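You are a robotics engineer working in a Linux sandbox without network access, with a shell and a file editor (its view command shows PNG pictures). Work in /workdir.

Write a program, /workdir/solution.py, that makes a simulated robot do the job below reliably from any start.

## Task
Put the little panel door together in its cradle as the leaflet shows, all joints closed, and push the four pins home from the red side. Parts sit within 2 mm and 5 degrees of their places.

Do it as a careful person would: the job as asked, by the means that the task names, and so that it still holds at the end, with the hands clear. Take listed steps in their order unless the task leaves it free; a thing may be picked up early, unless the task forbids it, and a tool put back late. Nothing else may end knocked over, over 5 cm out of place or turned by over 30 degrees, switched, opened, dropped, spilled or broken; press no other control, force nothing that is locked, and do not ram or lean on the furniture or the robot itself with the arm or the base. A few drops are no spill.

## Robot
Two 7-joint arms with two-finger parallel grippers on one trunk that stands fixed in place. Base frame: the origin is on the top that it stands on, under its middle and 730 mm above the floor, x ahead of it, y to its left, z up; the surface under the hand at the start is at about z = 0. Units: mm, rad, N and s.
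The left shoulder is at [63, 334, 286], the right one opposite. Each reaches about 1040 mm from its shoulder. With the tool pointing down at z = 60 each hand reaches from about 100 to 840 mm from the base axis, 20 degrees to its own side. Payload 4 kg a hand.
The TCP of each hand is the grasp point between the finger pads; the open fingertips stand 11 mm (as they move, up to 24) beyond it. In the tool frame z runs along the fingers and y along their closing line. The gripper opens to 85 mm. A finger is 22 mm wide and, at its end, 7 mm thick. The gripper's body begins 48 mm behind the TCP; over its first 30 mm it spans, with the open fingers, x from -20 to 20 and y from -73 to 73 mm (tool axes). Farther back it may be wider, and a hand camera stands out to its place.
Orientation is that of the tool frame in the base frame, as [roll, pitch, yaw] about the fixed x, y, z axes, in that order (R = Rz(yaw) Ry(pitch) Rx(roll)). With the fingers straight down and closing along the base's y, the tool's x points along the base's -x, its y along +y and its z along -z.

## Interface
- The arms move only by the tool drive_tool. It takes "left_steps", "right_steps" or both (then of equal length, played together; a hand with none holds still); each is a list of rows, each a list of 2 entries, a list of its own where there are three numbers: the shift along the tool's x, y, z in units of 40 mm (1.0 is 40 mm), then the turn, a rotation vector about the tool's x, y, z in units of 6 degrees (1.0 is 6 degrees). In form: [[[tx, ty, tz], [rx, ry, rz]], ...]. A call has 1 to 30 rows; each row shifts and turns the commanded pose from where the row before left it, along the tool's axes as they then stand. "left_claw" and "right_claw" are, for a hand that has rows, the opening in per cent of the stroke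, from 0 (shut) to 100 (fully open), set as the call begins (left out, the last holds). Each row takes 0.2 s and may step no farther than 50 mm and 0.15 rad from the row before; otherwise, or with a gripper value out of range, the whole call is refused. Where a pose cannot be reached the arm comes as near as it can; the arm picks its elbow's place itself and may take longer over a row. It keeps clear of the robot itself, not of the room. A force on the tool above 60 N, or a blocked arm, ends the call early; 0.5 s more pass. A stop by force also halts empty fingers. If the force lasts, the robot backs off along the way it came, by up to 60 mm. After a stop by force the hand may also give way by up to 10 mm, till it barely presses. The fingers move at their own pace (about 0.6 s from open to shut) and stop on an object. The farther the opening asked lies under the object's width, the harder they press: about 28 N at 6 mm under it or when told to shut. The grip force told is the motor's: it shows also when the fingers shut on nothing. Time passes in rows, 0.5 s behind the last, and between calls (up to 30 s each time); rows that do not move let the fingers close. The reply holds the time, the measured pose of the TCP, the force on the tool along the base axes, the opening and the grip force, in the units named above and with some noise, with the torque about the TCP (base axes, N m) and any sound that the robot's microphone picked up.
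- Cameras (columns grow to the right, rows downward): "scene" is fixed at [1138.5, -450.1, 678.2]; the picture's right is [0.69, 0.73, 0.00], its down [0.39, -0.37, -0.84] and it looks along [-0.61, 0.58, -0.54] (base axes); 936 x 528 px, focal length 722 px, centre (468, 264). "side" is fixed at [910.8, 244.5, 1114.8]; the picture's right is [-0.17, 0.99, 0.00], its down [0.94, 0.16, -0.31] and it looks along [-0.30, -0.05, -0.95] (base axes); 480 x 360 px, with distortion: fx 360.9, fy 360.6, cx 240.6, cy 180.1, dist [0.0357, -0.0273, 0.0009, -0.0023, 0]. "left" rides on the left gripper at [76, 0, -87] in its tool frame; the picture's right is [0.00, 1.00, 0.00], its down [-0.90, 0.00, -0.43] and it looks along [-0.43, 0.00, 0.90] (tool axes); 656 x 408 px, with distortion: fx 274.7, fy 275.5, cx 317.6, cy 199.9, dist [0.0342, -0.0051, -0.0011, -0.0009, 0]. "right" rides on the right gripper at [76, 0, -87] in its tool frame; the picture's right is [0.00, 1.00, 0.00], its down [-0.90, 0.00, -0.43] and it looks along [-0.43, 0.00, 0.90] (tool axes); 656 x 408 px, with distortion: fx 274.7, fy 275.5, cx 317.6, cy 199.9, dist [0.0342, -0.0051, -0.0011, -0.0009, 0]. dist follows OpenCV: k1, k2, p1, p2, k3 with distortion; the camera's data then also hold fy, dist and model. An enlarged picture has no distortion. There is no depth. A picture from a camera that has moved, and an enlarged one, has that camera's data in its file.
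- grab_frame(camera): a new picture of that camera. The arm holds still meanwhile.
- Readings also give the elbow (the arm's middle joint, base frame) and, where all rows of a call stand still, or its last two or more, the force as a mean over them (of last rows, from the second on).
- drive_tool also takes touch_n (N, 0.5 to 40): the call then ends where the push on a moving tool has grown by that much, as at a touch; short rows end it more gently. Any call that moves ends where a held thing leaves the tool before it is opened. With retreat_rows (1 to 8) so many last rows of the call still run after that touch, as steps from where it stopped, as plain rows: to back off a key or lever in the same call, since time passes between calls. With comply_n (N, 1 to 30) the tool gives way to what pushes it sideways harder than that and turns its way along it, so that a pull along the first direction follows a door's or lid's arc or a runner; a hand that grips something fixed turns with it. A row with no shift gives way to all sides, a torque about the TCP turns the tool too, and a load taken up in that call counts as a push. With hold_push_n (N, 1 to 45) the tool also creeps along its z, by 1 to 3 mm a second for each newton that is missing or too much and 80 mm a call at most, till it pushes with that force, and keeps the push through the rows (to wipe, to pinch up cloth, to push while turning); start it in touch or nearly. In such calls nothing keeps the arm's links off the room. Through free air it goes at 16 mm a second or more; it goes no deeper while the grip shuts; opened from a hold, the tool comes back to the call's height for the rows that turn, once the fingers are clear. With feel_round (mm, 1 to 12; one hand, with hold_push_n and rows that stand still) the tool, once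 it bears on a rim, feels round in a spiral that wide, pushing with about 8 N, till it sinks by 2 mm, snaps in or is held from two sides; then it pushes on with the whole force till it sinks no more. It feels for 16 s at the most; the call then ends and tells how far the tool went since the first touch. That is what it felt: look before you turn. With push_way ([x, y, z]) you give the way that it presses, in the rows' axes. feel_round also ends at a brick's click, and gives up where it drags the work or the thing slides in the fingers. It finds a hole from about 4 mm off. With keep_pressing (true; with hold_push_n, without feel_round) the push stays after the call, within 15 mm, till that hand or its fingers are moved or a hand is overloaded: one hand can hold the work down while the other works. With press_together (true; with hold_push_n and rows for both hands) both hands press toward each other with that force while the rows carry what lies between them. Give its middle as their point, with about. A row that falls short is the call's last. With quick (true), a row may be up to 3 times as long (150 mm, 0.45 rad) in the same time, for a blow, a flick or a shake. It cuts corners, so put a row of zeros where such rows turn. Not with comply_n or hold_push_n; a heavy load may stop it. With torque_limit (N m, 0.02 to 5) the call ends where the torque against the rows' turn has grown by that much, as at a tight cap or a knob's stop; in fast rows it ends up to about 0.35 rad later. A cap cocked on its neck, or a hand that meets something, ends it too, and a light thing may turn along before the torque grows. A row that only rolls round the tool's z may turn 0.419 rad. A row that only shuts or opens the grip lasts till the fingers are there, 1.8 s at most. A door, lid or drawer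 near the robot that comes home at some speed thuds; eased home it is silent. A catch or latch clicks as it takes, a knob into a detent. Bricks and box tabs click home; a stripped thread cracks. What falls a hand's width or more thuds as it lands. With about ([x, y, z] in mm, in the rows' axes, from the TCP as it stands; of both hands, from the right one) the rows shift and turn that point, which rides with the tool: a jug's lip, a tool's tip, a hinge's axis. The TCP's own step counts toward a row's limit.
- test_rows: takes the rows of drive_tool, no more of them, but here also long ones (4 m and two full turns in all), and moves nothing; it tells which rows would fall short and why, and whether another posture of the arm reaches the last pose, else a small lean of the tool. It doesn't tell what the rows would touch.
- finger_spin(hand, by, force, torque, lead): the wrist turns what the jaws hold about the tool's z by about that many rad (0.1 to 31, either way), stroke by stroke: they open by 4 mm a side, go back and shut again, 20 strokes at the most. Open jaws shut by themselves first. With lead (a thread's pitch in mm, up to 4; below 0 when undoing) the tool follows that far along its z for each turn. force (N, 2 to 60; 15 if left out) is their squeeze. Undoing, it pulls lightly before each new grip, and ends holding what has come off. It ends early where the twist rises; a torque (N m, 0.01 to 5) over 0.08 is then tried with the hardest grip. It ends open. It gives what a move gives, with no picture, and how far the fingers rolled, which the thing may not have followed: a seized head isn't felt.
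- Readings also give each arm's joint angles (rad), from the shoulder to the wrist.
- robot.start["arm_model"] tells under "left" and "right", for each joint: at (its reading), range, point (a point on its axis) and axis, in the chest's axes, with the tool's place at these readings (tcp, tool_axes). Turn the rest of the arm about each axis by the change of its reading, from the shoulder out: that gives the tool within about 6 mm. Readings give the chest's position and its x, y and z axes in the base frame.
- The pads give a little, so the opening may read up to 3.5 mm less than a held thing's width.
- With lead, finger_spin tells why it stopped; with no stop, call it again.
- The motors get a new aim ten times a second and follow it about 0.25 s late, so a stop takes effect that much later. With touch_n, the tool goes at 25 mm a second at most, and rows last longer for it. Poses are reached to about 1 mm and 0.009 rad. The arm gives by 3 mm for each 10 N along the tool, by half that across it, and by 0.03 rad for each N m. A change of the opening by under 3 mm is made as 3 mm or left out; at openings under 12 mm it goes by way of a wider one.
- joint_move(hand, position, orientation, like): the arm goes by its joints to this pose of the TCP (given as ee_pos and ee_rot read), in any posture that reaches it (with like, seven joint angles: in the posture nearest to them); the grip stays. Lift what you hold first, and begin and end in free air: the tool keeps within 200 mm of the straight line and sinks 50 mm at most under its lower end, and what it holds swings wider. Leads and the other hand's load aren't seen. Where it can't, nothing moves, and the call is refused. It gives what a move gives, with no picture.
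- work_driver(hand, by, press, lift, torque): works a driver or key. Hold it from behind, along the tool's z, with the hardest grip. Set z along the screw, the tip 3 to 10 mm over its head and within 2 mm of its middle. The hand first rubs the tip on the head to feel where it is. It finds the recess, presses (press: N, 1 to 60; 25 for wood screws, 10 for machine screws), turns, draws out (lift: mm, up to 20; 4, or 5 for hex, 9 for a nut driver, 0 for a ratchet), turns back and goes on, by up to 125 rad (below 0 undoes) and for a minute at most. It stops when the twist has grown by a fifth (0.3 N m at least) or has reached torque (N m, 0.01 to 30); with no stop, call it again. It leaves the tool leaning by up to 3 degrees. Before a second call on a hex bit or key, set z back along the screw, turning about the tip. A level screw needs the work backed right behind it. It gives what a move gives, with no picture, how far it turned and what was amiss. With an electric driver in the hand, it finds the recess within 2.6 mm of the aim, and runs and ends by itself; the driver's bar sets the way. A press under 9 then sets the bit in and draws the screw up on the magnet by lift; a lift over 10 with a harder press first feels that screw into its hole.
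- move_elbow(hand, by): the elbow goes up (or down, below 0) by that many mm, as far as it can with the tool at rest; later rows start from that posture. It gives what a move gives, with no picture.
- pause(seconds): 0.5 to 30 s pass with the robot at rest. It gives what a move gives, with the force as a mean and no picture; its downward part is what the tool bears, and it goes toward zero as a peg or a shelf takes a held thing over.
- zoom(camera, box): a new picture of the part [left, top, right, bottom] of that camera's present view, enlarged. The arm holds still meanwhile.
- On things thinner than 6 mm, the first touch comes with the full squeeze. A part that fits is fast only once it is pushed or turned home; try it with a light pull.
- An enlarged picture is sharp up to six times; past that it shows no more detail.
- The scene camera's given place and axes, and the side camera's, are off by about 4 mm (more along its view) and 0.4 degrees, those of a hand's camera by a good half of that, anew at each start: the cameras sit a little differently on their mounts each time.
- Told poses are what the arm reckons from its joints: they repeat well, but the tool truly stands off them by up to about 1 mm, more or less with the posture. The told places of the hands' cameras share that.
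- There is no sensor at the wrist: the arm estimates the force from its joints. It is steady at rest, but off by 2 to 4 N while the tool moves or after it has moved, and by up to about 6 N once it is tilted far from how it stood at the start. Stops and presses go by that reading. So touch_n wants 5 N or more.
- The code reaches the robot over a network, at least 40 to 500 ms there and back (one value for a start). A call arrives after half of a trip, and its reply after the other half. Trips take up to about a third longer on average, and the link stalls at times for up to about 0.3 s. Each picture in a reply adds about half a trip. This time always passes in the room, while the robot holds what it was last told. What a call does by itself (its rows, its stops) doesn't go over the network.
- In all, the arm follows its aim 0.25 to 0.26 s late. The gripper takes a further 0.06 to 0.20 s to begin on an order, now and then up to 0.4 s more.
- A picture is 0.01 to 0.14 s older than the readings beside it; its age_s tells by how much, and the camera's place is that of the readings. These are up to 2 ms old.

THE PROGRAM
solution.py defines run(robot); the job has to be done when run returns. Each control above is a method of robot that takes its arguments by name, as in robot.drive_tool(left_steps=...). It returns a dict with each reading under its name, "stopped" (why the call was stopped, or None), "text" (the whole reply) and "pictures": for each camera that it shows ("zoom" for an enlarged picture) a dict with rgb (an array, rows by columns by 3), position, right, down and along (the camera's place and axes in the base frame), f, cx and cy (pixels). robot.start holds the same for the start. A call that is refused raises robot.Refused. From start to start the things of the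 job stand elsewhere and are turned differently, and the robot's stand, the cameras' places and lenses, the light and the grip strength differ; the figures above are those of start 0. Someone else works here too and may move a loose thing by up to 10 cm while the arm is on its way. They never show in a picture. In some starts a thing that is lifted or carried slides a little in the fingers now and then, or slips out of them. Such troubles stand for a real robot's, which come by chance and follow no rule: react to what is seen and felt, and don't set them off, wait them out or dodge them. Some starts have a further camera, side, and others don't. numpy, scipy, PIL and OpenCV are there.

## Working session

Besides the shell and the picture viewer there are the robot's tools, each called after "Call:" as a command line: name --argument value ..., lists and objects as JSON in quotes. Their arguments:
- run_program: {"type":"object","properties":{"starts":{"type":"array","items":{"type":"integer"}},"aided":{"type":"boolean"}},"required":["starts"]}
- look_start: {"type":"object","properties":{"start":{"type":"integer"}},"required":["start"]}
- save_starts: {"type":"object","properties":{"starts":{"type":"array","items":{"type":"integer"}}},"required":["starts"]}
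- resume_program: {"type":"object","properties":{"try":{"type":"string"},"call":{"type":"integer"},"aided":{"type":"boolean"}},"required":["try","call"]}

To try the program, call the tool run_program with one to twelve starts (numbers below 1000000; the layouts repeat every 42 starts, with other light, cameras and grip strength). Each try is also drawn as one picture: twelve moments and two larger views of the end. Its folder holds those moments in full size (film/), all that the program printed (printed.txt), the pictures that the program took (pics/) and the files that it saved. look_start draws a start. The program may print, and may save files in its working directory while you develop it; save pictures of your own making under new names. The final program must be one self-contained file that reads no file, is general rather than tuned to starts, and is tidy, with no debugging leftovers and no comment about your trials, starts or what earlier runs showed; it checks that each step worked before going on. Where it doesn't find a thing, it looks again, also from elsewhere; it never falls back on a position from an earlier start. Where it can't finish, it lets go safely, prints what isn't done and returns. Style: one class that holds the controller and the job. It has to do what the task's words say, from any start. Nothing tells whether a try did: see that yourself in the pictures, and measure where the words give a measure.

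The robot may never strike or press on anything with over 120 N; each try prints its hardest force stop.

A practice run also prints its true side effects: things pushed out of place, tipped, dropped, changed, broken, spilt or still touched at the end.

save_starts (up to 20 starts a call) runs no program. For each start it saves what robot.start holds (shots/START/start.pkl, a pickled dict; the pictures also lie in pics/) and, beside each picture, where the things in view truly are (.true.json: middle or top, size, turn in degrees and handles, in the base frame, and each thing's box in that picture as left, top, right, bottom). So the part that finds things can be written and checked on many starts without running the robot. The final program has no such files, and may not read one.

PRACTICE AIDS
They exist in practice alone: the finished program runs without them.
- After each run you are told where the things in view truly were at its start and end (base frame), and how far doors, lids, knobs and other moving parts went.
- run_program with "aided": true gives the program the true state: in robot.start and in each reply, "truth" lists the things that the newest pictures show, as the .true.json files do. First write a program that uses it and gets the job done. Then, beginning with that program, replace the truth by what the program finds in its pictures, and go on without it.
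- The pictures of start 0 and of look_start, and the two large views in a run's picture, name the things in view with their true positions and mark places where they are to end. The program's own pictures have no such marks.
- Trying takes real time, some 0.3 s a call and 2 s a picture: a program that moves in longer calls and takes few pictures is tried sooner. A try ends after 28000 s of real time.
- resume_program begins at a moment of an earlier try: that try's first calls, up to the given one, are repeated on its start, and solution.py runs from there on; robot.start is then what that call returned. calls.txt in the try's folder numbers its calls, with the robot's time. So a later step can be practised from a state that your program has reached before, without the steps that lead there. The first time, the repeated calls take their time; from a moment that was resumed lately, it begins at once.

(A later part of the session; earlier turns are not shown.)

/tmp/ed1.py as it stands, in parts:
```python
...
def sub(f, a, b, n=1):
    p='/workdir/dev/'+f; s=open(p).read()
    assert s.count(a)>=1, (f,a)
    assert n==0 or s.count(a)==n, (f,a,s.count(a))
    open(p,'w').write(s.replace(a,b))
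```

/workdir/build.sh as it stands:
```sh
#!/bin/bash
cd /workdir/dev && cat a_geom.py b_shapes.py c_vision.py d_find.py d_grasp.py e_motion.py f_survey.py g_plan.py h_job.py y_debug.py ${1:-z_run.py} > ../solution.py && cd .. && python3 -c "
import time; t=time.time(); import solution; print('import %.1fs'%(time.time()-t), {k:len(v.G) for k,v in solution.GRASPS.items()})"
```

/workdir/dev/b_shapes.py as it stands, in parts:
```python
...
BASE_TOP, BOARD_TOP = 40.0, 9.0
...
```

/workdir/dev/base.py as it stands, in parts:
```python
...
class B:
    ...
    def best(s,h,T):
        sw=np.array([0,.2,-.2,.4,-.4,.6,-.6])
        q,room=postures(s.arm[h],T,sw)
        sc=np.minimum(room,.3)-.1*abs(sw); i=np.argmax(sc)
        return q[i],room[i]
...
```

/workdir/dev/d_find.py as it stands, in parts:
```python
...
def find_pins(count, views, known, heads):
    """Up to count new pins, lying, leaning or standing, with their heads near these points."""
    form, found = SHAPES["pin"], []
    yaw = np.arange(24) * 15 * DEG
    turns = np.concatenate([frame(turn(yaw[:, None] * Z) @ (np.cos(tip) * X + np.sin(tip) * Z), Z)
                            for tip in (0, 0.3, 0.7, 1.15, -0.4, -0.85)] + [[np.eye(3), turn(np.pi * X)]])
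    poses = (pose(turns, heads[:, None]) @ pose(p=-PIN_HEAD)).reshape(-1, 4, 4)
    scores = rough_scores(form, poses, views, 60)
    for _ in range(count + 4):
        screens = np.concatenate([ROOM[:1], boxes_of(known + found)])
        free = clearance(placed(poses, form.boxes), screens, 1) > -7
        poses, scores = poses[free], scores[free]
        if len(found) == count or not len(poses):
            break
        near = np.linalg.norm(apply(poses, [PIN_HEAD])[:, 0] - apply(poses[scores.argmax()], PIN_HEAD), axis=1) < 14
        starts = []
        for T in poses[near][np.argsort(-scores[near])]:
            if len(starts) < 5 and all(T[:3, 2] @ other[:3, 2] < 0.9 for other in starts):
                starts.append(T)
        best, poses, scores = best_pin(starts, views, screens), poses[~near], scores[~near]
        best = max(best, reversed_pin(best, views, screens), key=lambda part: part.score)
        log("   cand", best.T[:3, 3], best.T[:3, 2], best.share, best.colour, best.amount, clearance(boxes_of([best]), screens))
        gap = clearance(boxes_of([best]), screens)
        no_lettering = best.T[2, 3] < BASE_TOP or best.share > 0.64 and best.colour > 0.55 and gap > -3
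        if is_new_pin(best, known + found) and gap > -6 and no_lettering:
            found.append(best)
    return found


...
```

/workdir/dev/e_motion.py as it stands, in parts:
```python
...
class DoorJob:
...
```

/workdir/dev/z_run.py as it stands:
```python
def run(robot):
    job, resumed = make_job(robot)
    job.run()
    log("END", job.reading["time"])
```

```bash
cat /tmp/t.py; cat /tmp/ed1.py; cd /workdir; cat dev/y_debug.py dev/z_run.py
```

```text
exec(open('/workdir/dev/ld.py').read())
import glob,time
fs=['038_start36/search_043','038_start36/board_032']+['038_start28/search_%d'%k for k in (778,819,894,944,1023,1074)]+[f[14:-4] for f in sorted(glob.glob('/workdir/runs/034_start52/search_[67]*'))[:4]]
for f in fs:
    d=load('/workdir/runs/%s.pkl'%f); views,things=d[:2]; known=[thing(*t) for t in things]
    b=[t for t in known if t.kind=='stile board'][0]; spot=d[2] if len(d)>2 else b.T[:3,3]
    print('==',f,spot); t=time.time()
    for heads in red_heads(views,known,spot):
        print(len(heads),[p.T[:3,3] for p in find_pins(4 if 'board' in f else 1,views,known,heads)],time.time()-t)
import re
def sub(f, a, b, n=1):
    p='/workdir/dev/'+f; s=open(p).read()
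    assert s.count(a)>=1, (f,a)
    assert n==0 or s.count(a)==n, (f,a,s.count(a))
    open(p,'w').write(s.replace(a,b))


import pickle as _pk, os as _os, time as _tm
np.set_printoptions(precision=2, suppress=True, linewidth=200, legacy="1.25")
_KEPT, _CALLS, _N, _LIMIT = {}, [0], [0], [1300]
def _fmt(a):
    if isinstance(a, (float, np.floating)): return "%.2f" % a
    if isinstance(a, (list, tuple)): return "(" + " ".join(map(_fmt, a)) + ")"
    if isinstance(a, np.ndarray) and a.shape == (6,): return _fmt(a[:3]) + _fmt(a[3:] / DEG)
    if isinstance(a, np.ndarray) and a.ndim == 1: return "[" + " ".join("%.1f" % v for v in a) + "]"
    return str(a)
def log(*a):
    with open("log.txt", "a") as f: f.write("%d " % _CALLS[0] + " ".join(map(_fmt, a)) + "\n")
def _strip(x):
    if isinstance(x, Record) and hasattr(x, "rgb"): return Record(**{**vars(x), "cache": {}})
    if isinstance(x, (list, tuple)): return type(x)(map(_strip, x))
    return x
def keep(key, x):
    _N[0] += 1
    _pk.dump(_strip(x), open("%s_%03d.pkl" % (key, _CALLS[0]), "wb"))
def picture(tag, v, things):
    im = v.rgb.copy()
    for t in things:
        line = outline(v, t, boxes_of([o for o in things if o is not t]))
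        for u in line.uv: cv2.circle(im, tuple(np.round(u * 8).astype(int)), 7, (0, 255, 255) if t.kind in GRASPS else (60, 60, 255), -1, cv2.LINE_AA, 3)
    cv2.imwrite("o_%03d_%s.jpg" % (_CALLS[0], tag), im[..., ::-1])
def spy(job, tag, centre=None, radius=170):
    if not _TRUTH: return
    p = job.scene; C = camera_pose(p)
    c = apply(inverse(C), apply(job.cradle.T, (0, 0, 130)) if centre is None else centre)
    m = p["f"] * c[:2] / c[2] + (p["cx"], p["cy"]); h = p["f"] * radius / c[2] * np.array((1.5, 1))
    size = np.array(p["rgb"].shape[1::-1]); h = np.minimum(h, size / 2); m = np.clip(m, h, size - h)
    cv2.imwrite("s_%03d_%s.jpg" % (_CALLS[0], tag.replace(" ", "_")), job.robot.zoom(camera="scene", box=list(np.r_[m - h, m + h]))["pictures"]["zoom"]["rgb"][..., ::-1])
def checkpoint(job, name):
    log("CHECKPOINT", name, job.reading["time"])
    _pk.dump({k: _strip(v) for k, v in vars(job).items() if k != "robot"} | {"reading": {k: v for k, v in job.reading.items() if k != "pictures"}}, open("ck_%d.pkl" % _CALLS[0], "wb"))
_TRUTH = []
def truths(job):
    rows = [(family(t["name"]), np.array(t.get("centre", t.get("top")), float), t.get("tilt"), t.get("yaw")) for t in _TRUTH]
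    c = [r for r in rows if r[0] == "cradle"]
    if not c: return ""
    F = inverse(pose(job.cradle.T[:3, :3], c[0][1] - 32 * Z))
    return " ".join("%s%s/%s" % (n[:2], np.round(apply(F, p)).astype(int).tolist(), t) for n, p, t, _ in rows if n != "cradle" and np.linalg.norm(apply(F, p)[:2] / (150, 70)) < 1.2).replace(", ", ",")
_JOB, _TOLD = [], set()
def _watch():
    job = _JOB[0]
    if not job.things or not job.placed_parts() and job.missing(): return
    for t in _TRUTH:
        fam, c = family(t["name"]), np.array(t.get("centre", t.get("top")))
        if fam in ("stile", "rail", "pin", "panel", "cradle"):
            d = min([np.linalg.norm((o.T[:3, 3] - c) * (1, 1, fam != "cradle")) for o in job.things if family(o.kind) == fam] + [999])
            if d > 7 and (fam, *c) not in _TOLD and not any(h and family(h.part.kind) == fam for h in job.held.values()):
                _TOLD.add((fam, *c)); log("TRUTH-OFF", t["name"], c, t.get("yaw"), t.get("tilt"), d)
class _Counted:
    def __init__(s, robot): s._r = robot; s.start = robot.start; s.Refused = robot.Refused
    def __getattr__(s, n):
        f = getattr(s._r, n)
        def call(**k):
            _CALLS[0] += 1
            if _CALLS[0] > _LIMIT[0]: raise SystemExit("too many calls")
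            try: r = f(**k)
            except s.Refused as e:
                log("REFUSED", n, e); raise
            if r.get("truth"):
                _TRUTH[:] = r["truth"]; _watch()
            if n == "joint_move":
                h = k["hand"]; off = np.abs(np.array(r[h + "_joint angles"]) - k["like"]).max()
                if off > 0.1: log("POSTURE", h, off, np.array(k["like"]), np.array(r[h + "_joint angles"]), r["text"][:200].replace("\n", " "))
            if r.get("stopped") and "touch_n" not in k: log("STOPPED", n, r["stopped"])
            return r
        return call
def make_job(robot):
    robot = _Counted(robot)
    if robot.start["time"] > 0:
        path = [l for l in open("/workdir/resume.txt").read().split() if "_start%s/" % _os.getcwd().split("start")[-1] in l][-1]
        path, _, budget = path.partition(":")
        job = DoorJob.__new__(DoorJob); job.slid = 0.0; job.doubts = 0; job.casts = {c: [0 * X] for c in ("left", "right", "scene")}; vars(job).update(_pk.load(open(path, "rb"))); job.robot = robot; job.reading = robot.start
        _CALLS[0] = int(path.split("_")[-1][:-4])
        _LIMIT[0] = _CALLS[0] + int(budget or 130)
        for t in job.things: t.shape = SHAPES[t.kind]; vars(t).setdefault("stuck_in", None)
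        for p in job.steps[-1]: p.yields = True
        job.fence_in(next(t for t in job.things if t.kind == "leaflet"))
        _JOB.append(job)
        return job, True
    job = DoorJob(robot); job.scene = robot.start["pictures"]["scene"]
    _JOB.append(job)
    return job, False
def run(robot):
    job, resumed = make_job(robot)
    job.run()
    log("END", job.reading["time"])
```

```bash
cd /workdir; python3 - <<'E'
exec(open('/tmp/ed1.py').read())
sub('d_find.py','''        no_lettering = best.T[2, 3] < BASE_TOP or best.share > 0.64 and best.colour > 0.55 and gap > -3
''','''        plain = best.share > 0.76 or best.share > 0.64 and best.colour > 0.55
        no_lettering = best.T[2, 3] < BASE_TOP or plain and gap > -3
''')
E
./build.sh; cd /tmp; rm -f log.txt; time python3 /tmp/t.py
```

```text
import 1.7s {'stile': 752, 'end rail': 1092, 'centre rail': 546, 'panel': 104, 'pin': 710}
== 038_start36/search_043 [ 540.72 -111.04   -0.  ]
   cand [600.1 -67.3 23.4] [0.2 -0.4 0.9] 0.44 0.05 146.78 -11.56
   cand [607.5 62.8 43.1] [0.9 -0.3 0.2] 0.54 0.47 56.77 -4.76
   cand [409.0 103.6 37.9] [0.9 -0.3 0.2] 0.41 0.81 66.44 -8.64
   cand [689.2 -15.2 24.8] [-0.4 0.0 0.9] 0.80 0.37 70.13 -1.33
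54 [array([689.21, -15.21,  24.82])] 5.486613988876343
   cand [466.0 90.2 42.1] [-1.0 0.2 -0.0] 0.55 0.59 100.92 -4.24
   cand [497.2 81.5 44.9] [1.0 0.0 -0.2] 0.65 0.39 100.49 -7.14
   cand [483.6 86.9 40.5] [0.9 -0.5 0.1] 0.61 0.17 82.43 -6.19
   cand [469.7 87.0 44.8] [-0.9 0.4 -0.3] 0.56 0.55 101.48 -9.12
   cand [408.5 108.0 34.3] [1.0 -0.2 0.1] 0.54 0.92 39.77 -11.97
195 [] 11.48928427696228
== 038_start36/board_032 [ 540.72 -111.04   -0.65]
   cand [697.2 -209.1 16.0] [-0.3 1.0 -0.0] 0.80 0.71 111.01 0.31
   cand [617.5 -58.8 14.8] [-1.0 -0.3 0.1] 0.73 0.65 112.31 -0.98
   cand [611.7 -231.3 17.2] [0.1 -0.9 -0.5] 0.81 0.64 108.40 -1.89
   cand [688.7 -15.4 24.6] [-0.4 0.1 0.9] 0.75 0.44 73.97 -0.43
60 [array([ 697.23, -209.06,   16.02]), array([617.52, -58.81,  14.84]), array([ 611.7 , -231.26,   17.17]), array([688.74, -15.37,  24.62])] 4.408511400222778
   cand [559.3 73.5 41.0] [-1.0 0.2 0.0] 0.70 0.49 65.61 -5.23
   cand [485.8 87.5 42.0] [-1.0 0.1 0.0] 0.63 0.29 67.18 -4.20
   cand [602.4 62.2 44.9] [1.0 -0.1 -0.1] 0.43 0.59 69.86 -3.91
   cand [515.1 82.4 41.0] [-1.0 0.1 0.1] 0.64 0.43 69.36 -5.29
   cand [494.9 85.8 41.9] [-1.0 0.1 0.0] 0.67 0.33 70.59 -4.53
   cand [532.4 78.1 42.3] [-1.0 0.2 0.0] 0.65 0.29 78.93 -3.97
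   cand [462.3 92.0 41.9] [-1.0 0.1 0.1] 0.49 0.59 62.58 -4.40
   cand [633.4 58.2 36.6] [1.0 -0.0 -0.1] 0.24 0.54 41.45 -12.74
226 [] 10.587086915969849
== 038_start28/search_778 [388.52 515.88  -0.28]
   cand [533.4 374.0 43.1] [-1.0 0.2 0.2] 0.74 0.50 118.96 -4.85
   cand [655.5 373.7 41.1] [-0.9 0.3 0.4] 0.44 0.58 93.78 -11.84
   cand [241.4 281.1 25.5] [0.2 -0.6 -0.8] 0.00 0.00 0.00 -1.10
   cand [630.7 336.2 41.3] [0.6 0.3 0.7] 0.45 -0.89 27.03 -19.73
   cand [399.6 323.4 41.8] [0.5 0.5 0.7] 0.72 -0.89 11.51 -19.50
32 [] 4.8622918128967285
   cand [566.5 376.2 45.2] [1.0 -0.1 -0.1] 0.72 0.47 130.95 -4.88
   cand [567.4 373.7 42.0] [1.0 0.1 0.1] 0.71 0.48 120.98 -4.60
   cand [537.5 374.5 43.7] [-1.0 -0.0 -0.1] 0.73 0.50 126.37 -4.50
   cand [530.5 373.6 42.6] [-1.0 0.0 0.0] 0.75 0.61 114.71 -4.16
   cand [563.1 374.0 42.4] [-1.0 0.0 0.0] 0.71 0.52 129.92 -4.23
184 [] 10.699821949005127
== 038_start28/search_819 [385.35 324.19   0.12]
   cand [241.1 280.5 25.5] [0.2 -0.6 -0.8] 0.00 0.00 0.00 -1.35
   cand [261.1 266.5 47.0] [-0.7 0.0 -0.8] 0.00 0.00 0.00 5.08
   cand [-30.0 219.8 12.2] [-0.9 -0.2 -0.4] 0.00 0.00 0.00 -4.40
   cand [-34.9 216.3 13.0] [0.8 0.5 0.3] 0.00 0.00 0.00 1.93
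   cand [-26.6 164.7 38.0] [0.9 0.5 0.0] 0.00 0.00 0.00 25.00
22 [] 2.5965840816497803
   cand [538.7 373.9 44.6] [0.9 0.0 -0.3] 0.62 0.48 152.40 -10.64
   cand [520.0 373.4 44.9] [1.0 0.0 -0.2] 0.69 0.49 166.78 -5.75
   cand [510.9 373.0 42.3] [-1.0 0.0 0.1] 0.69 0.51 153.55 -4.71
   cand [458.7 368.3 41.5] [-1.0 -0.1 -0.3] 0.62 0.63 97.87 -12.47
   cand [576.8 374.2 42.9] [-1.0 -0.0 0.0] 0.69 0.57 128.26 -3.71
209 [] 8.7548668384552
== 038_start28/search_894 [760.35 122.02   0.43]
   cand [459.3 -196.7 50.2] [0.5 0.8 -0.4] 0.64 0.76 23.08 -1.99
   cand [456.8 -199.4 24.9] [-0.0 -0.0 1.0] 0.84 0.96 12.16 -11.11
2 [] 2.054030179977417
0 [] 2.0550994873046875
== 038_start28/search_944 [575.29 319.38   0.12]
   cand [433.9 374.4 49.7] [-0.9 -0.1 -0.3] 0.36 0.64 144.13 -5.88
   cand [241.4 280.2 25.5] [0.2 -0.6 -0.8] 0.00 0.00 0.00 -1.10
   cand [258.9 258.8 36.0] [-0.1 0.4 0.9] 0.00 0.00 0.00 8.41
   cand [711.0 341.5 -6.5] [-0.4 -0.6 0.7] 0.17 -0.97 21.41 -28.00
   cand [665.0 327.5 49.7] [-0.2 1.0 0.1] 0.36 -0.73 30.75 -9.23
15 [] 4.337808132171631
   cand [611.7 370.8 49.7] [1.0 0.0 -0.0] 0.42 0.69 94.32 2.33
   cand [549.6 373.8 49.0] [0.9 0.0 -0.4] 0.71 0.51 92.18 -7.93
   cand [599.3 374.0 40.2] [1.0 0.0 -0.1] 0.59 0.65 84.34 -7.92
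   cand [499.6 372.3 41.5] [1.0 0.1 0.0] 0.75 0.58 98.98 -5.18
   cand [558.1 373.2 39.7] [1.0 0.1 -0.0] 0.71 0.54 87.93 -6.89
204 [] 10.882965326309204
== 038_start28/search_1023 [566.87 374.23   0.  ]
   cand [656.0 369.6 35.2] [-1.0 0.0 0.1] 0.57 0.85 42.37 -11.47
   cand [274.4 515.5 20.8] [-0.7 0.6 -0.4] 0.83 0.02 5.68 4.08
   cand [275.8 508.9 32.8] [0.7 -0.6 0.4] 0.87 -0.16 4.35 19.75
   cand [267.5 523.8 11.7] [-0.7 0.6 -0.4] 0.83 0.02 5.53 -4.92
   cand [282.2 492.9 58.8] [0.4 0.1 -0.9] 0.85 0.46 2.57 24.28
20 [] 2.1452090740203857
   cand [656.0 374.8 34.7] [-1.0 0.0 0.1] 0.45 0.83 40.79 -11.84
   cand [609.0 375.3 47.8] [1.0 -0.0 -0.3] 0.46 0.72 81.16 -6.85
   cand [455.9 372.0 45.6] [-1.0 0.0 0.0] 0.54 0.63 87.62 -1.43
   cand [597.9 374.1 44.1] [1.0 0.1 0.2] 0.60 0.68 79.87 -3.27
   cand [468.7 374.6 49.7] [-1.0 -0.1 -0.2] 0.58 0.56 87.10 -1.60
198 [] 6.857152700424194
== 038_start28/search_1074 [459.99 372.99   0.  ]
   cand [5.3 386.9 39.3] [0.7 0.2 0.6] 0.00 0.00 0.00 19.84
   cand [162.4 417.9 21.2] [0.0 0.9 -0.4] 0.00 0.00 0.00 -6.53
   cand [658.6 325.4 34.5] [0.0 -0.1 1.0] 0.76 -0.92 2.09 -24.87
   cand [688.3 299.7 16.0] [-0.3 1.0 -0.0] 0.92 0.00 0.99 -4.52
   cand [697.0 322.5 7.9] [-0.1 1.0 0.0] 0.51 -0.87 4.85 0.66
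20 [] 1.9103753566741943
   cand [562.2 374.5 46.9] [1.0 0.1 0.1] 0.68 0.52 88.87 -0.17
   cand [534.5 373.7 43.5] [1.0 0.1 -0.0] 0.69 0.54 81.43 -4.44
   cand [593.1 374.9 46.3] [1.0 0.1 0.1] 0.60 0.62 72.91 -0.88
   cand [597.3 374.3 44.5] [1.0 0.1 0.1] 0.60 0.63 70.38 -2.15
   cand [539.1 374.0 45.1] [-1.0 0.0 -0.0] 0.72 0.49 81.42 -2.55
197 [] 5.667592763900757
== 034_start52/search_649 [623.29 262.65   0.  ]
   cand [646.2 247.7 40.7] [0.7 -0.6 -0.2] 0.70 -0.18 68.37 -12.32
   cand [643.9 248.8 48.3] [-0.8 0.6 0.0] 0.84 0.37 78.13 0.79
14 [array([643.85, 248.76,  48.3 ])] 1.8777656555175781
   cand [659.0 233.5 43.5] [-0.6 -0.7 0.4] 0.45 0.54 84.47 -9.53
   cand [628.9 200.4 53.2] [0.6 0.6 -0.5] 0.51 0.66 94.51 -5.86
   cand [516.2 80.1 41.3] [0.9 0.3 0.2] 0.38 0.53 44.83 -6.60
   cand [506.7 72.6 38.4] [0.9 -0.3 0.4] 0.37 0.20 41.11 -14.40
   cand [625.0 262.9 49.9] [0.8 -0.6 -0.1] 0.76 0.61 48.30 -15.67
163 [] 5.50748610496521
== 034_start52/search_656 [753.95 268.35   0.74]
   cand [659.1 233.7 42.8] [-0.6 -0.8 0.3] 0.44 0.48 155.38 -8.45
   cand [643.8 248.5 48.6] [-0.8 0.6 0.0] 0.82 0.34 137.01 0.93
13 [array([643.83, 248.52,  48.58])] 3.0586860179901123
   cand [646.4 216.5 42.0] [0.6 0.8 0.0] 0.44 0.50 168.10 -5.59
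   cand [630.5 201.5 43.6] [0.7 0.7 0.0] 0.44 0.68 143.81 -4.29
   cand [643.9 248.4 48.6] [-0.8 0.6 0.0] 0.81 0.34 137.99 0.89
123 [array([643.93, 248.44,  48.62])] 7.0608930587768555
== 034_start52/search_663 [559.31  89.92   0.68]
   cand [644.0 248.5 49.1] [-0.8 0.6 0.0] 0.81 0.40 125.31 0.77
16 [array([643.96, 248.47,  49.11])] 2.347426652908325
   cand [629.6 201.8 41.7] [0.7 0.7 0.0] 0.44 0.70 159.55 -5.81
   cand [645.1 216.8 44.4] [0.5 0.8 0.2] 0.44 0.44 182.21 -3.40
   cand [534.8 91.9 45.7] [-0.7 -0.7 -0.3] 0.55 0.50 90.98 -9.16
   cand [643.9 248.5 49.1] [-0.8 0.6 0.0] 0.80 0.41 126.29 0.49
191 [array([643.94, 248.45,  49.08])] 8.19811463356018
== 034_start52/search_670 [568.71 456.52   0.81]
   cand [535.9 92.2 45.3] [-0.8 -0.6 -0.1] 0.51 0.42 66.14 -3.91
   cand [659.2 233.4 44.1] [-0.6 -0.8 0.3] 0.39 0.49 106.20 -7.09
   cand [624.9 261.3 55.8] [0.8 -0.5 -0.4] 0.72 0.71 50.42 -20.42
   cand [321.9 371.7 50.9] [-0.4 -0.0 -0.9] 0.58 0.00 6.55 -6.20
   cand [287.2 347.8 13.0] [0.2 0.9 0.3] 0.00 0.00 0.00 -2.20
8 [] 4.0565996170043945
   cand [631.0 200.3 49.3] [0.7 0.7 -0.0] 0.45 0.65 117.71 1.24
   cand [642.0 213.9 41.3] [0.5 0.9 0.0] 0.41 0.55 107.57 -5.96
   cand [644.1 248.3 49.2] [-0.8 0.6 0.0] 0.78 0.35 87.61 0.89
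48 [array([644.07, 248.32,  49.16])] 6.967958927154541
real	1m36.525s
user	2m49.564s
sys	0m1.526s
```

```bash
cd /workdir; cat dev/a_geom.py dev/b_shapes.py
```

```text
"""Assembles the little panel door in its cradle and pins it from the red side.

Lengths are in mm, angles in rad, poses are 4 x 4 matrices in the robot's base frame.
"""
from collections import Counter
from contextlib import contextmanager, nullcontext
from itertools import chain, combinations, product
from types import SimpleNamespace as Record

import cv2
import numpy as np
from scipy.sparse.csgraph import dijkstra
from scipy.spatial import ConvexHull
from scipy.spatial.transform import Rotation

X, Y, Z = np.eye(3)
DEG = np.pi / 180
HANDS = ("left", "right")


# ---------------------------------------------------------------- poses

def unit(v):
    v = np.asarray(v, float)
    return v / np.maximum(np.linalg.norm(v, axis=-1, keepdims=True), 1e-12)


def turn(rotvec):
    return Rotation.from_rotvec(rotvec).as_matrix()


def turn_of(R):
    return Rotation.from_matrix(R).as_rotvec()


def pose(R=None, p=(0, 0, 0)):
    R = np.eye(3) if R is None else np.asarray(R, float)
    p = np.asarray(p, float)
    T = np.zeros(np.broadcast_shapes(R.shape[:-2], p.shape[:-1]) + (4, 4))
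    T[..., :3, :3], T[..., :3, 3], T[..., 3, 3] = R, p, 1
    return T


def inverse(T):
    R = np.swapaxes(T[..., :3, :3], -1, -2)
    return pose(R, -(R @ T[..., :3, 3:])[..., 0])


def apply(T, points):
    return np.asarray(points, float) @ np.swapaxes(T[..., :3, :3], -1, -2) + (
        T[:3, 3] if T.ndim == 2 else T[..., None, :3, 3])


def trued(T):
    """T with the rounding errors of its rotation taken out."""
    return pose(Rotation.from_matrix(T[:3, :3]).as_matrix(), T[:3, 3])


def shifted(T, v):
    return pose(T[..., :3, :3], T[..., :3, 3] + v)


def frame(z, y):
    """The rotation with this z axis and with its y axis as near to y as it can be."""
    z = unit(z)
    x = unit(np.cross(y, z))
    return np.stack(np.broadcast_arrays(x, np.cross(z, x), z), -1)


def between(A, B, share):
    """The poses at these shares of the straight way from A to B."""
    share = np.asarray(share, float)[..., None]
    R = A[:3, :3] @ turn(share * turn_of(A[:3, :3].T @ B[:3, :3]))
    return pose(R, A[:3, 3] + share * (B[:3, 3] - A[:3, 3]))


def apart(A, B):
    """The distance and the angle between two poses."""
    return np.linalg.norm(A[:3, 3] - B[:3, 3]), np.linalg.norm(turn_of(A[:3, :3].T @ B[:3, :3]))


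def wrap(angle):
    return (angle + np.pi) % (2 * np.pi) - np.pi


def pointing_down(yaw):
    """The tool's orientation with the fingers straight down and the camera looking toward yaw."""
    return axis_turn(Z, yaw) @ np.diag([-1.0, 1, -1])


def among(item, items):
    return any(item is other for other in items)


# ---------------------------------------------------------------- arm kinematics

def axis_turn(axis, angle):
    K = np.cross(np.eye(3), axis)
    angle = np.asarray(angle, float)[..., None, None]
    return np.eye(3) + np.sin(angle) * K + (1 - np.cos(angle)) * (K @ K)


def arm_from_model(model, chest):
    """The arm's axes with all joints at zero, in the base frame."""
    points, axes = np.array(model["point"], float), unit(model["axis"])
    tool = pose(np.array(model["tool_axes"]).T, model["tcp"])
    for i, angle in enumerate(model["at"]):
        R = axis_turn(axes[i], -angle)
        back = pose(R, points[i] - R @ points[i])
        points[i + 1:], axes[i + 1:], tool = apply(back, points[i + 1:]), axes[i + 1:] @ R.T, back @ tool
    points, axes, tool = apply(chest, points), axes @ chest[:3, :3].T, chest @ tool
    tool[:3, :3] = Rotation.from_matrix(tool[:3, :3]).as_matrix()
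    return Record(points=points, axes=axes, tool=tool, limits=np.array(model["range"], float),
                  signs=np.sign(axes[:, 1] + axes[:, 2]), shoulder=np.r_[points[0, :2], points[1, 2]],
                  upper=points[3, 2] - points[1, 2], fore=points[5, 2] - points[3, 2],
                  hand=tool[2, 3] - points[5, 2])


def forward(arm, q):
    """The tool's pose, and a point on each joint's axis with that axis, at joint angles q."""
    q = np.asarray(q, float)
    T = pose(p=np.zeros(q.shape[:-1] + (3,)))
    points, axes = [], []
    for i in range(7):
        points.append(T[..., :3, :3] @ arm.points[i] + T[..., :3, 3])
        axes.append(T[..., :3, :3] @ arm.axes[i])
        R = axis_turn(arm.axes[i], q[..., i])
        T = T @ pose(R, arm.points[i] - R @ arm.points[i])
    return T @ arm.tool, np.stack(points, -2), np.stack(axes, -2)


def postures(arm, T, swivel):
    """Joint angles that bring the tool about to T, the elbow swung from its highest place by swivel.

    Returns them with the room that is left to the nearest joint limit, below 0 if out of reach.
    """
    swivel = np.asarray(swivel, float)[..., None]
    line = T[..., :3, 3] - arm.hand * T[..., :3, 2] - arm.shoulder
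    reach = np.linalg.norm(line, axis=-1, keepdims=True)
    way = line / reach
    lean = np.clip((reach ** 2 + arm.upper ** 2 - arm.fore ** 2) / (2 * reach * arm.upper), -1, 1)
    side = unit(np.cross(Z, way))
    out = np.cos(swivel) * np.cross(way, side) + np.sin(swivel) * side
    upper = lean * way + np.sqrt(1 - lean ** 2) * out
    fore = unit(line - arm.upper * upper)
    heading = np.arctan2(upper[..., 1], upper[..., 0])
    flip = np.where(np.abs(wrap(heading - np.arctan2(way[..., 1], way[..., 0]))) > np.pi / 2, -1, 1)
    a1, a2 = wrap(heading + (flip < 0) * np.pi), flip * np.arccos(np.clip(upper[..., 2], -1, 1))
    R = axis_turn(Z, a1) @ axis_turn(Y, a2)
    v = (fore[..., None, :] @ R)[..., 0, :]
    a3, a4 = np.arctan2(v[..., 1], v[..., 0]), np.arccos(np.clip(v[..., 2], -1, 1))
    W = np.swapaxes(R @ axis_turn(Z, a3) @ axis_turn(Y, a4), -1, -2) @ T[..., :3, :3] @ arm.tool[:3, :3].T
    flip = np.where(W[..., 0, 2] < -0.5 * np.abs(W[..., 1, 2]), -1, 1)
    a5 = np.arctan2(flip * W[..., 1, 2], flip * W[..., 0, 2])
    a6 = flip * np.arccos(np.clip(W[..., 2, 2], -1, 1))
    a7 = np.arctan2(flip * W[..., 2, 1], -flip * W[..., 2, 0])
    q = np.stack(np.broadcast_arrays(a1, a2, a3, a4, a5, a6, a7), -1) * arm.signs
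    room = np.minimum(q - arm.limits[:, 0], arm.limits[:, 1] - q).min(-1)
    return q, np.minimum(room, (arm.upper + arm.fore - reach[..., 0]) / 50)


def track(arm, q, T, rounds=4):
    """The joint angles nearest to q that put the tool at T."""
    q = np.array(q, float)
    for _ in range(rounds):
        now, points, axes = forward(arm, q)
        J = np.r_[np.cross(axes, now[:3, 3] - points).T / 300, axes.T]
        error = np.r_[(T[:3, 3] - now[:3, 3]) / 300, turn_of(T[:3, :3] @ now[:3, :3].T)]
        q += J.T @ np.linalg.solve(J @ J.T + 1e-4 * np.eye(6), error)
    return q


# ---------------------------------------------------------------- boxes and clearance
# A box is a 4 x 4 pose whose last row holds its half sizes.

def span(v):
    return (-v, v) if np.isscalar(v) else v


def box(x, y, z):
    ends = np.array([span(x), span(y), span(z)], float)
    B = pose(p=ends.mean(1))
    B[3, :3] = np.abs(ends[:, 1] - ends[:, 0]) / 2
    return B


def bar(a, b, across, half_x, half_y):
    """A box from a to b, its y axis toward across."""
    a, b = np.asarray(a, float), np.asarray(b, float)
    B = pose(frame(b - a, across), (a + b) / 2)
    B[..., 3, 0], B[..., 3, 1], B[..., 3, 2] = half_x, half_y, np.linalg.norm(b - a, axis=-1) / 2
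    return B


def placed(T, boxes):
    rigid = boxes.copy()
    rigid[..., 3, :3] = 0
    moved = T[..., None, :, :] @ rigid
    moved[..., 3, :3] = boxes[..., 3, :3]
    return moved


def grown(boxes, margin):
    boxes = np.array(boxes)
    boxes[..., 3, :3] += margin
    return boxes


def separation(A, B):
    """The widest gap along a separating axis for pairs of boxes, below 0 where they overlap."""
    a, b = A[:, 3, :3], B[:, 3, :3]
    R = np.swapaxes(A[:, :3, :3], 1, 2) @ B[:, :3, :3]
    t = np.einsum("nij,ni->nj", A[:, :3, :3], B[:, :3, 3] - A[:, :3, 3])
    S = np.abs(R)
    gap = np.maximum((np.abs(t) - a - np.einsum("nij,nj->ni", S, b)).max(1),
                     (np.abs(np.einsum("nij,ni->nj", R, t)) - b - np.einsum("nij,ni->nj", S, a)).max(1))
    u, v = [1, 2, 0], [2, 0, 1]
    length = np.sqrt(np.maximum(1 - R ** 2, 0))
    cross = (np.abs(t[:, v, None] * R[:, u] - t[:, u, None] * R[:, v]) - a[:, u, None] * S[:, v]
             - a[:, v, None] * S[:, u] - b[:, None, u] * S[:, :, v] - b[:, None, v] * S[:, :, u])
    return np.maximum(gap, np.where(length > 0.05, cross / np.maximum(length, 0.05), -1e9).max((1, 2)))


def clearance(moving, fixed, cap=25.0):
    """For each set of boxes in moving (..., n, 4, 4), its least gap to the fixed boxes, at most cap."""
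    flat = moving.reshape(-1, 4, 4)
    gaps = np.full(len(flat), float(cap))
    middles, size = flat[:, :3, 3].copy(), np.linalg.norm(flat[:, 3, :3], axis=1)
    if len(flat):
        low, high = (middles - size[:, None]).min(0), (middles + size[:, None]).max(0)
        fixed = fixed[separation(fixed, np.broadcast_to(box(*zip(low, high)), fixed.shape)) < cap]
    for B in fixed:
        outside = np.maximum(np.abs((middles - B[:3, 3]) @ B[:3, :3]) - B[3, :3], 0)
        near = np.nonzero(np.einsum("nc,nc->n", outside, outside) < (size + np.maximum(gaps, 0.01)) ** 2)[0]
        if len(near):
            gaps[near] = np.minimum(gaps[near], separation(flat[near], np.broadcast_to(B, (len(near), 4, 4))))
    return gaps.reshape(moving.shape[:-2]).min(-1)


# ---------------------------------------------------------------- the robot's body

def fingertip(opening):
    """How far the fingertips stand beyond the TCP."""
    return np.sqrt(57 ** 2 - (opening / 2 - 6) ** 2) - 33


def finger_boxes(opening):
    w, tip = opening / 2, fingertip(opening)
    boxes = []
    for s in (-1, 1):
        knee = (0, s * (56 + 0.22 * w), -65 - 0.54 * w)
        boxes += [box(11, (s * w, s * (w + 7)), (tip - 38, tip)),
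                  box(8, (s * (w + 7), s * (w + 13.5)), (tip - 40, tip - 7)),
                  box(15, (s * (w + 1.5), s * (w + 34)), (tip - 58, tip - 38)),
                  bar((0, s * (w + 7.5), tip - 48), (0, s * 13, -86), Y, 19.5, 6),
                  bar((0, s * (w + 27), tip - 48), knee, Y, 15, 8),
                  bar((0, s * 30, -88), np.array(knee) + (0, s * 6, -4), Y, 15, 9)]
    return np.array(boxes)


HAND_BODY = grown([box(15, 42, (-104, -49)), box(36, 36, (-146, -102)), box((-57, -30), 18, (-121, -83)),
                   box((64, 100), 17, (-118, -83)), box((36, 70), 8, (-129, -104)),
                   box((36, 80), 42, (-166, -140)), box(41, 41, (-355, -146))], 3)
NO_BOXES = np.zeros((0, 4, 4))
ROOM = np.array([box(3000, 3000, (-200, 0)), box(75, 75, (0, 140)), box((-150, 35), 45, (140, 900)),
                 box((5, 115), (275, 385), (0, 350)), box((5, 115), (-385, -275), (0, 350))])


def wall(start, way, distance, height=2000):
    """A box over all that lies farther than distance from start, that way."""
    return bar(start + distance * way, start + (distance + 500) * way, Z, 2000, height)


def hand_boxes(opening):
    return np.concatenate([finger_boxes(opening), HAND_BODY])


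def link_boxes(arm, q):
    """Boxes round the upper arm, from where it has left the shoulder, and round the forearm."""
    _, points, axes = forward(arm, q)
    ends = points[..., 2:4, :], points[..., [3, 5], :]
    way = unit(ends[1] - ends[0])
    return bar(ends[0] - [[85], [45]] * way, ends[1] + 45 * way, axes[..., 3:4, :], 54, 54)


# ---------------------------------------------------------------- the things of the job

def block(x, y, z):
    return np.array(list(product(span(x), span(y), span(z))), float)


def mirrored(points, axis):
    return [points, points * (1 - 2 * axis)]


def circle(centre, radius, normal, corners=10):
    u = np.roll(normal, 1)
    angle = np.arange(corners)[:, None] * 2 * np.pi / corners
    return np.array(centre) + radius * (np.cos(angle) * u + np.sin(angle) * np.cross(normal, u))


def patch(x, y, z):
    return block(x, y, (z, z))[[0, 2, 6, 4]]


def planes_of(pieces):
    """The face planes of convex pieces, padded to one length."""
    planes = [np.unique(np.round(ConvexHull(points).equations, 6) + 0.0, axis=0) for points in pieces]
    most = max(map(len, planes))
    return np.array([np.r_[p, np.tile([0, 0, 0, -1.0], (most - len(p), 1))] for p in planes])


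def inside(planes, points):
    return np.any([(piece[:, :3] @ points.T + piece[:, 3:]).max(0) < 1e-4 for piece in planes], axis=0)


def edges_of(points, planes):
    on = np.abs(points @ planes[:, :3].T + planes[:, 3]) < 1e-3
    for i, j in zip(*np.nonzero(np.triu(on.T.astype(int) @ on, 1) > 1)):
        ends = points[on[:, i] & on[:, j]]
        along = ends @ np.cross(planes[i, :3], planes[j, :3])
        if np.ptp(along) > 1e-3:
            yield ends[along.argmin()], ends[along.argmax()], planes[i, :3], planes[j, :3]


def face_spots(pieces, planes, count):
    """Points spread evenly over the outer faces, as rows of place, normal and the piece's number."""
    rng = np.random.default_rng(0)
    hulls = [ConvexHull(points) for points in pieces]
    corners = np.concatenate([hull.points[hull.simplices] for hull in hulls])
    tags = np.concatenate([np.c_[hull.equations[:, :3], np.full(len(hull.simplices), i)]
                           for i, hull in enumerate(hulls)])
    area = np.linalg.norm(np.cross(corners[:, 1] - corners[:, 0], corners[:, 2] - corners[:, 0]), axis=1)
    chosen = rng.choice(len(area), 5 * count, p=area / area.sum())
    points = np.einsum("nk,nkc->nc", rng.dirichlet((1.5, 1.5, 1.5), len(chosen)), corners[chosen])
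    free = ~np.any([inside(planes, points + reach * tags[chosen, :3]) for reach in (0.5, 7)], axis=0)
    return np.c_[points, tags[chosen]][free][:count]


def shape(pieces, colours, boxes, marks=(), same=(), step=7.0, smooth=False):
    """A thing's model: convex pieces with their colours, outlines marked on them, and coarse boxes.

    same lists the turns, in half turns, that leave the thing as it was.
    """
    planes = planes_of(pieces)
    edges = [edge for points, own in zip(pieces, planes) for edge in edges_of(points, own)]
    edges += [(a, b, normal, normal) for line, normal in marks for a, b in zip(line, np.roll(line, 1, 0))]
    samples = []
    for a, b, n1, n2 in edges:
        length = np.linalg.norm(b - a)
        count = max(1, round(length / np.clip(length / 5, step / 2, step)))
        points = a + (np.arange(count)[:, None] + 0.5) / count * (b - a)
        filled = np.ones(count)
        if n1 is not n2:
            u, v = 0.1 * np.linalg.pinv(np.array([n1, n2])).T
            filled = np.sum([inside(planes, points + s * u + t * v) for s, t in product((-1, 1), repeat=2)], 0)
        samples += [np.r_[p, unit(b - a), n1, n2, length / count, f == 1] for p, f in zip(points, filled) if f % 2]
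    samples, spots = np.array(samples), face_spots(pieces, planes, 150)
    colours = np.array(colours + colours[-1:] * (len(pieces) - len(colours)))
    corners = np.concatenate(pieces)
    return Record(planes=planes, points=samples[:, :3], along=samples[:, 3:6], span=samples[:, 12],
                  normals=samples[:, 6:12].reshape(-1, 2, 3), convex=samples[:, 13] > 0, smooth=smooth,
                  spots=spots[:, :3], spot_normals=spots[:, 3:6], spot_colours=colours[spots[:, 6].astype(int)],
                  boxes=np.array(boxes), radius=np.linalg.norm(corners, axis=1).max(), corners=corners,
                  same=[pose()] + [pose(turn(np.pi * axis)) for axis in same])


OAK, BEECH, GREY, RED, WALNUT, PAPER, PLAIN = range(7)
BASE_TOP, BOARD_TOP = 40.0, 9.0
MORTISE_PITCH, RAIL_BODY, RAIL_END = 117.0, 59.0, 83.0
PIN_END, PIN_NECK, PIN_HEAD = 26.0, -2.0, 12 * Z


def cradle_shape():
    def fence(sign, top):
        return np.r_[block(85, (sign * 9.35, sign * 23.35), (40, top - 3)),
                     block(85, (sign * 12.3, sign * 23.35), (top, top))]
    stop = np.r_[block((135.6, 149.7), 20, (40, 51)), block((138.6, 149.7), 20, (54, 54))]
    return shape([block(150, 70, (0, 40)), fence(1, 64), fence(-1, 54), *mirrored(stop, X)], [BEECH],
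                 [box(150, 70, (0, 40)), box(85, (9.4, 23.4), (40, 64)), box(85, (-23.4, -9.4), (40, 54)),
                  box((135.6, 150), 20, (40, 54)), box((-150, -135.6), 20, (40, 54))],
                 marks=[(patch(130, (-65, -45), 40), Z)], step=10)


def stile_shape():
    pieces = [block(135, 9, (-18, -10)), *mirrored(block(135, (3.05, 9), (-10, 18)), Y),
              *mirrored(block((127, 135), 3.05, (-10, 18)), X), *mirrored(block((10.1, 107), 3.05, (-10, 10.3)), X)]
    holes = [(circle((x * MORTISE_PITCH, 9 * y, 6), 4.1, y * Y), y * Y) for x, y in product((-1, 1), repeat=2)]
    return shape(pieces, [OAK], [box(135, 9, 18)], marks=holes, same=[Z], step=9)


def rail_shape(end):
    tenon = np.r_[block(9.85, 2.8, (RAIL_BODY, RAIL_END - 3)), block(7.5, 1.8, (RAIL_END, RAIL_END))]
    pieces = [*mirrored(block(18, (3.05, 9), RAIL_BODY), Y), block((-18 if end else -10, 10), 3.05, RAIL_BODY),
              *mirrored(tenon, Z)]
    holes = [(circle((0, 2.8 * y, 71 * z), 4.4, y * Y), y * Y) for y, z in product((-1, 1), repeat=2)]
    return shape(pieces, [OAK], [box(18, 9, RAIL_BODY), box(9.9, 2.8, RAIL_END)], marks=holes if end else (),
                 same=[X] if end else [X, Y, Z], step=7)


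def panel_shape():
    pieces = [np.r_[block(47.5, 2.6, 62.5), block(45.6, 1.3, 66.5)],
              np.r_[block(36.5, 2.6, 55.5), block(24.6, 6.9, 43.6)]]
    return shape(pieces, [WALNUT], [box(47.5, 2.6, 66.5), box(31, 7, 50)], same=[X, Y, Z], step=8)


def pin_shape():
    def lathe(*profile):
        return np.concatenate([circle((0, 0, z), r, Z, 20) for z, r in profile])
    head = lathe((PIN_NECK, 7.1), (PIN_NECK + 0.5, 7.55), (PIN_END - 1.2, 7.55), (PIN_END, 6.5))
    shaft = lathe((-PIN_END, 1.9), (-19.5, 3.8), (PIN_NECK, 3.8))
    return shape([head, shaft], [RED, PLAIN], [box(7, 7, (PIN_NECK, PIN_END)), box(3.5, 3.5, (-PIN_END, PIN_NECK))],
                 same=[k / 12 * Z for k in range(1, 24)], step=4, smooth=True)


PANEL_STANDS, PANEL_IN_STAND = ((40, -5, 0), (-40, -100, 0)), pose(p=78.5 * Z)


def rail_board_shape():
    pieces = [block(125, 155, (0, 9)), block(110, (81, 109), (9, 35))]
    boxes = [box(125, 155, (0, 9)), box(110, (81, 109), (9, 35))]
    for at in PANEL_STANDS:
        pieces += [p + at for p in [block(55, 14, (9, 21)), *mirrored(block((40, 55), 14, (21, 49)), X)]]
        boxes += list(placed(pose(p=at), np.array([box(55, 14, (9, 21)), box((40, 55), 14, (21, 49)),
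                                                   box((-55, -40), 14, (21, 49))])))
    slots = [(patch((x - 10.3, x + 10.3), (91.7, 98.3), 35), Z) for x in (-80, 0, 80)]
    return shape(pieces, [GREY, BEECH], boxes, marks=slots, step=12)


PIN_HOLES = np.array([(-75, y, 35) for y in (-105, -35, 35, 105)])


def stile_board_shape():
    holes = [(circle(at, 3.8, Z, 8), Z) for at in PIN_HOLES]
    return shape([block(125, 155, (0, 9)), block((-88, -62), 125, (9, 35))], [GREY, BEECH],
                 [box(125, 155, (0, 9)), box((-88, -62), 125, (9, 35))], marks=holes, step=12)


def leaflet_shape():
    foot, top = np.array((0, -96, 1)), np.array((0, 55, 263))
    sheet = pose(frame(np.cross(X, top - foot), top - foot), foot)
    cells = [(apply(sheet, patch((x, x + 102), (y, y + 133), 0.5)), sheet[:3, 2])
             for x, y in ((-204, 6), (0, 6), (-102, 139), (102, 139), (102, 6))]
    return shape([apply(sheet, block(210, (0, 302), 0.5))], [PAPER],
                 [bar(foot, top, Y, 210, 3), box(210, 96, (0, 2)), box(140, (20, 96), (0, 200))], marks=cells, step=16)


SHAPES = {"cradle": cradle_shape(), "stile": stile_shape(), "end rail": rail_shape(True),
          "centre rail": rail_shape(False), "panel": panel_shape(), "pin": pin_shape(),
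          "rail board": rail_board_shape(), "stile board": stile_board_shape(), "leaflet": leaflet_shape()}


def thing(kind, T):
    return Record(kind=kind, shape=SHAPES[kind], T=T, stuck_in=None)


def family(kind):
    return kind.split()[-1]


def boxes_of(things):
    return np.concatenate([placed(t.T, t.shape.boxes) for t in things] + [NO_BOXES])
```

```bash
cd /workdir; cat > tidy.py <<'E'
import ast, re, sys
parts = "a_geom b_shapes c_vision d_find d_grasp e_motion f_survey g_plan h_job".split()
src = "".join(open(f"/workdir/dev/{p}.py").read() for p in parts)
lines = src.split("\n")
drop = set()
tree = ast.parse(src)
for node in ast.walk(tree):
    if isinstance(node, ast.Expr) and isinstance(node.value, ast.Call) and isinstance(node.value.func, ast.Name) and node.value.func.id in ("log", "keep", "picture", "spy", "checkpoint"):
        seg = "\n".join(lines[node.lineno-1:node.end_lineno])
        assert seg.strip() == ast.get_source_segment(src, node).strip(), seg
        drop |= set(range(node.lineno, node.end_lineno+1))
    if isinstance(node, ast.Assign) and isinstance(node.targets[0], ast.Name) and node.targets[0].id == "dbg":
        drop |= set(range(node.lineno, node.end_lineno+1))
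    if isinstance(node, ast.For) and "dbg" in ast.unparse(node.target):
        drop |= set(range(node.lineno, node.end_lineno+1))
out = "\n".join(l for i, l in enumerate(lines, 1) if i not in drop)
exec(open("/workdir/tidy_subs.py").read())
out = out.rstrip("\n") + '\n\n\ndef run(robot):\n    DoorJob(robot).run()\n'
open(sys.argv[1], "w").write(out)
ast.parse(out)
print(len(out.split("\n")), "lines")
E
echo "" > tidy_subs.py; python3 tidy.py /tmp/final.py; grep -n "dbg\|terms\|errstate\|if not self.things\|truth\|_TRUTH" /tmp/final.py; sed -n 460,1170p /tmp/final.py
```

```text
Traceback (most recent call last):
  File "/workdir/tidy.py", line 10, in <module>
    assert seg.strip() == ast.get_source_segment(src, node).strip(), seg
           ^^^^^^^^^^^^^^^^^^^^^^^^^^^^^^^^^^^^^^^^^^^^^^^^^^^^^^^^
AssertionError:         for dbg, v in zip(("own", "far"), views): picture(dbg, v, self.things)
grep: /tmp/final.py: No such file or directory
sed: can't read /tmp/final.py: No such file or directory
```

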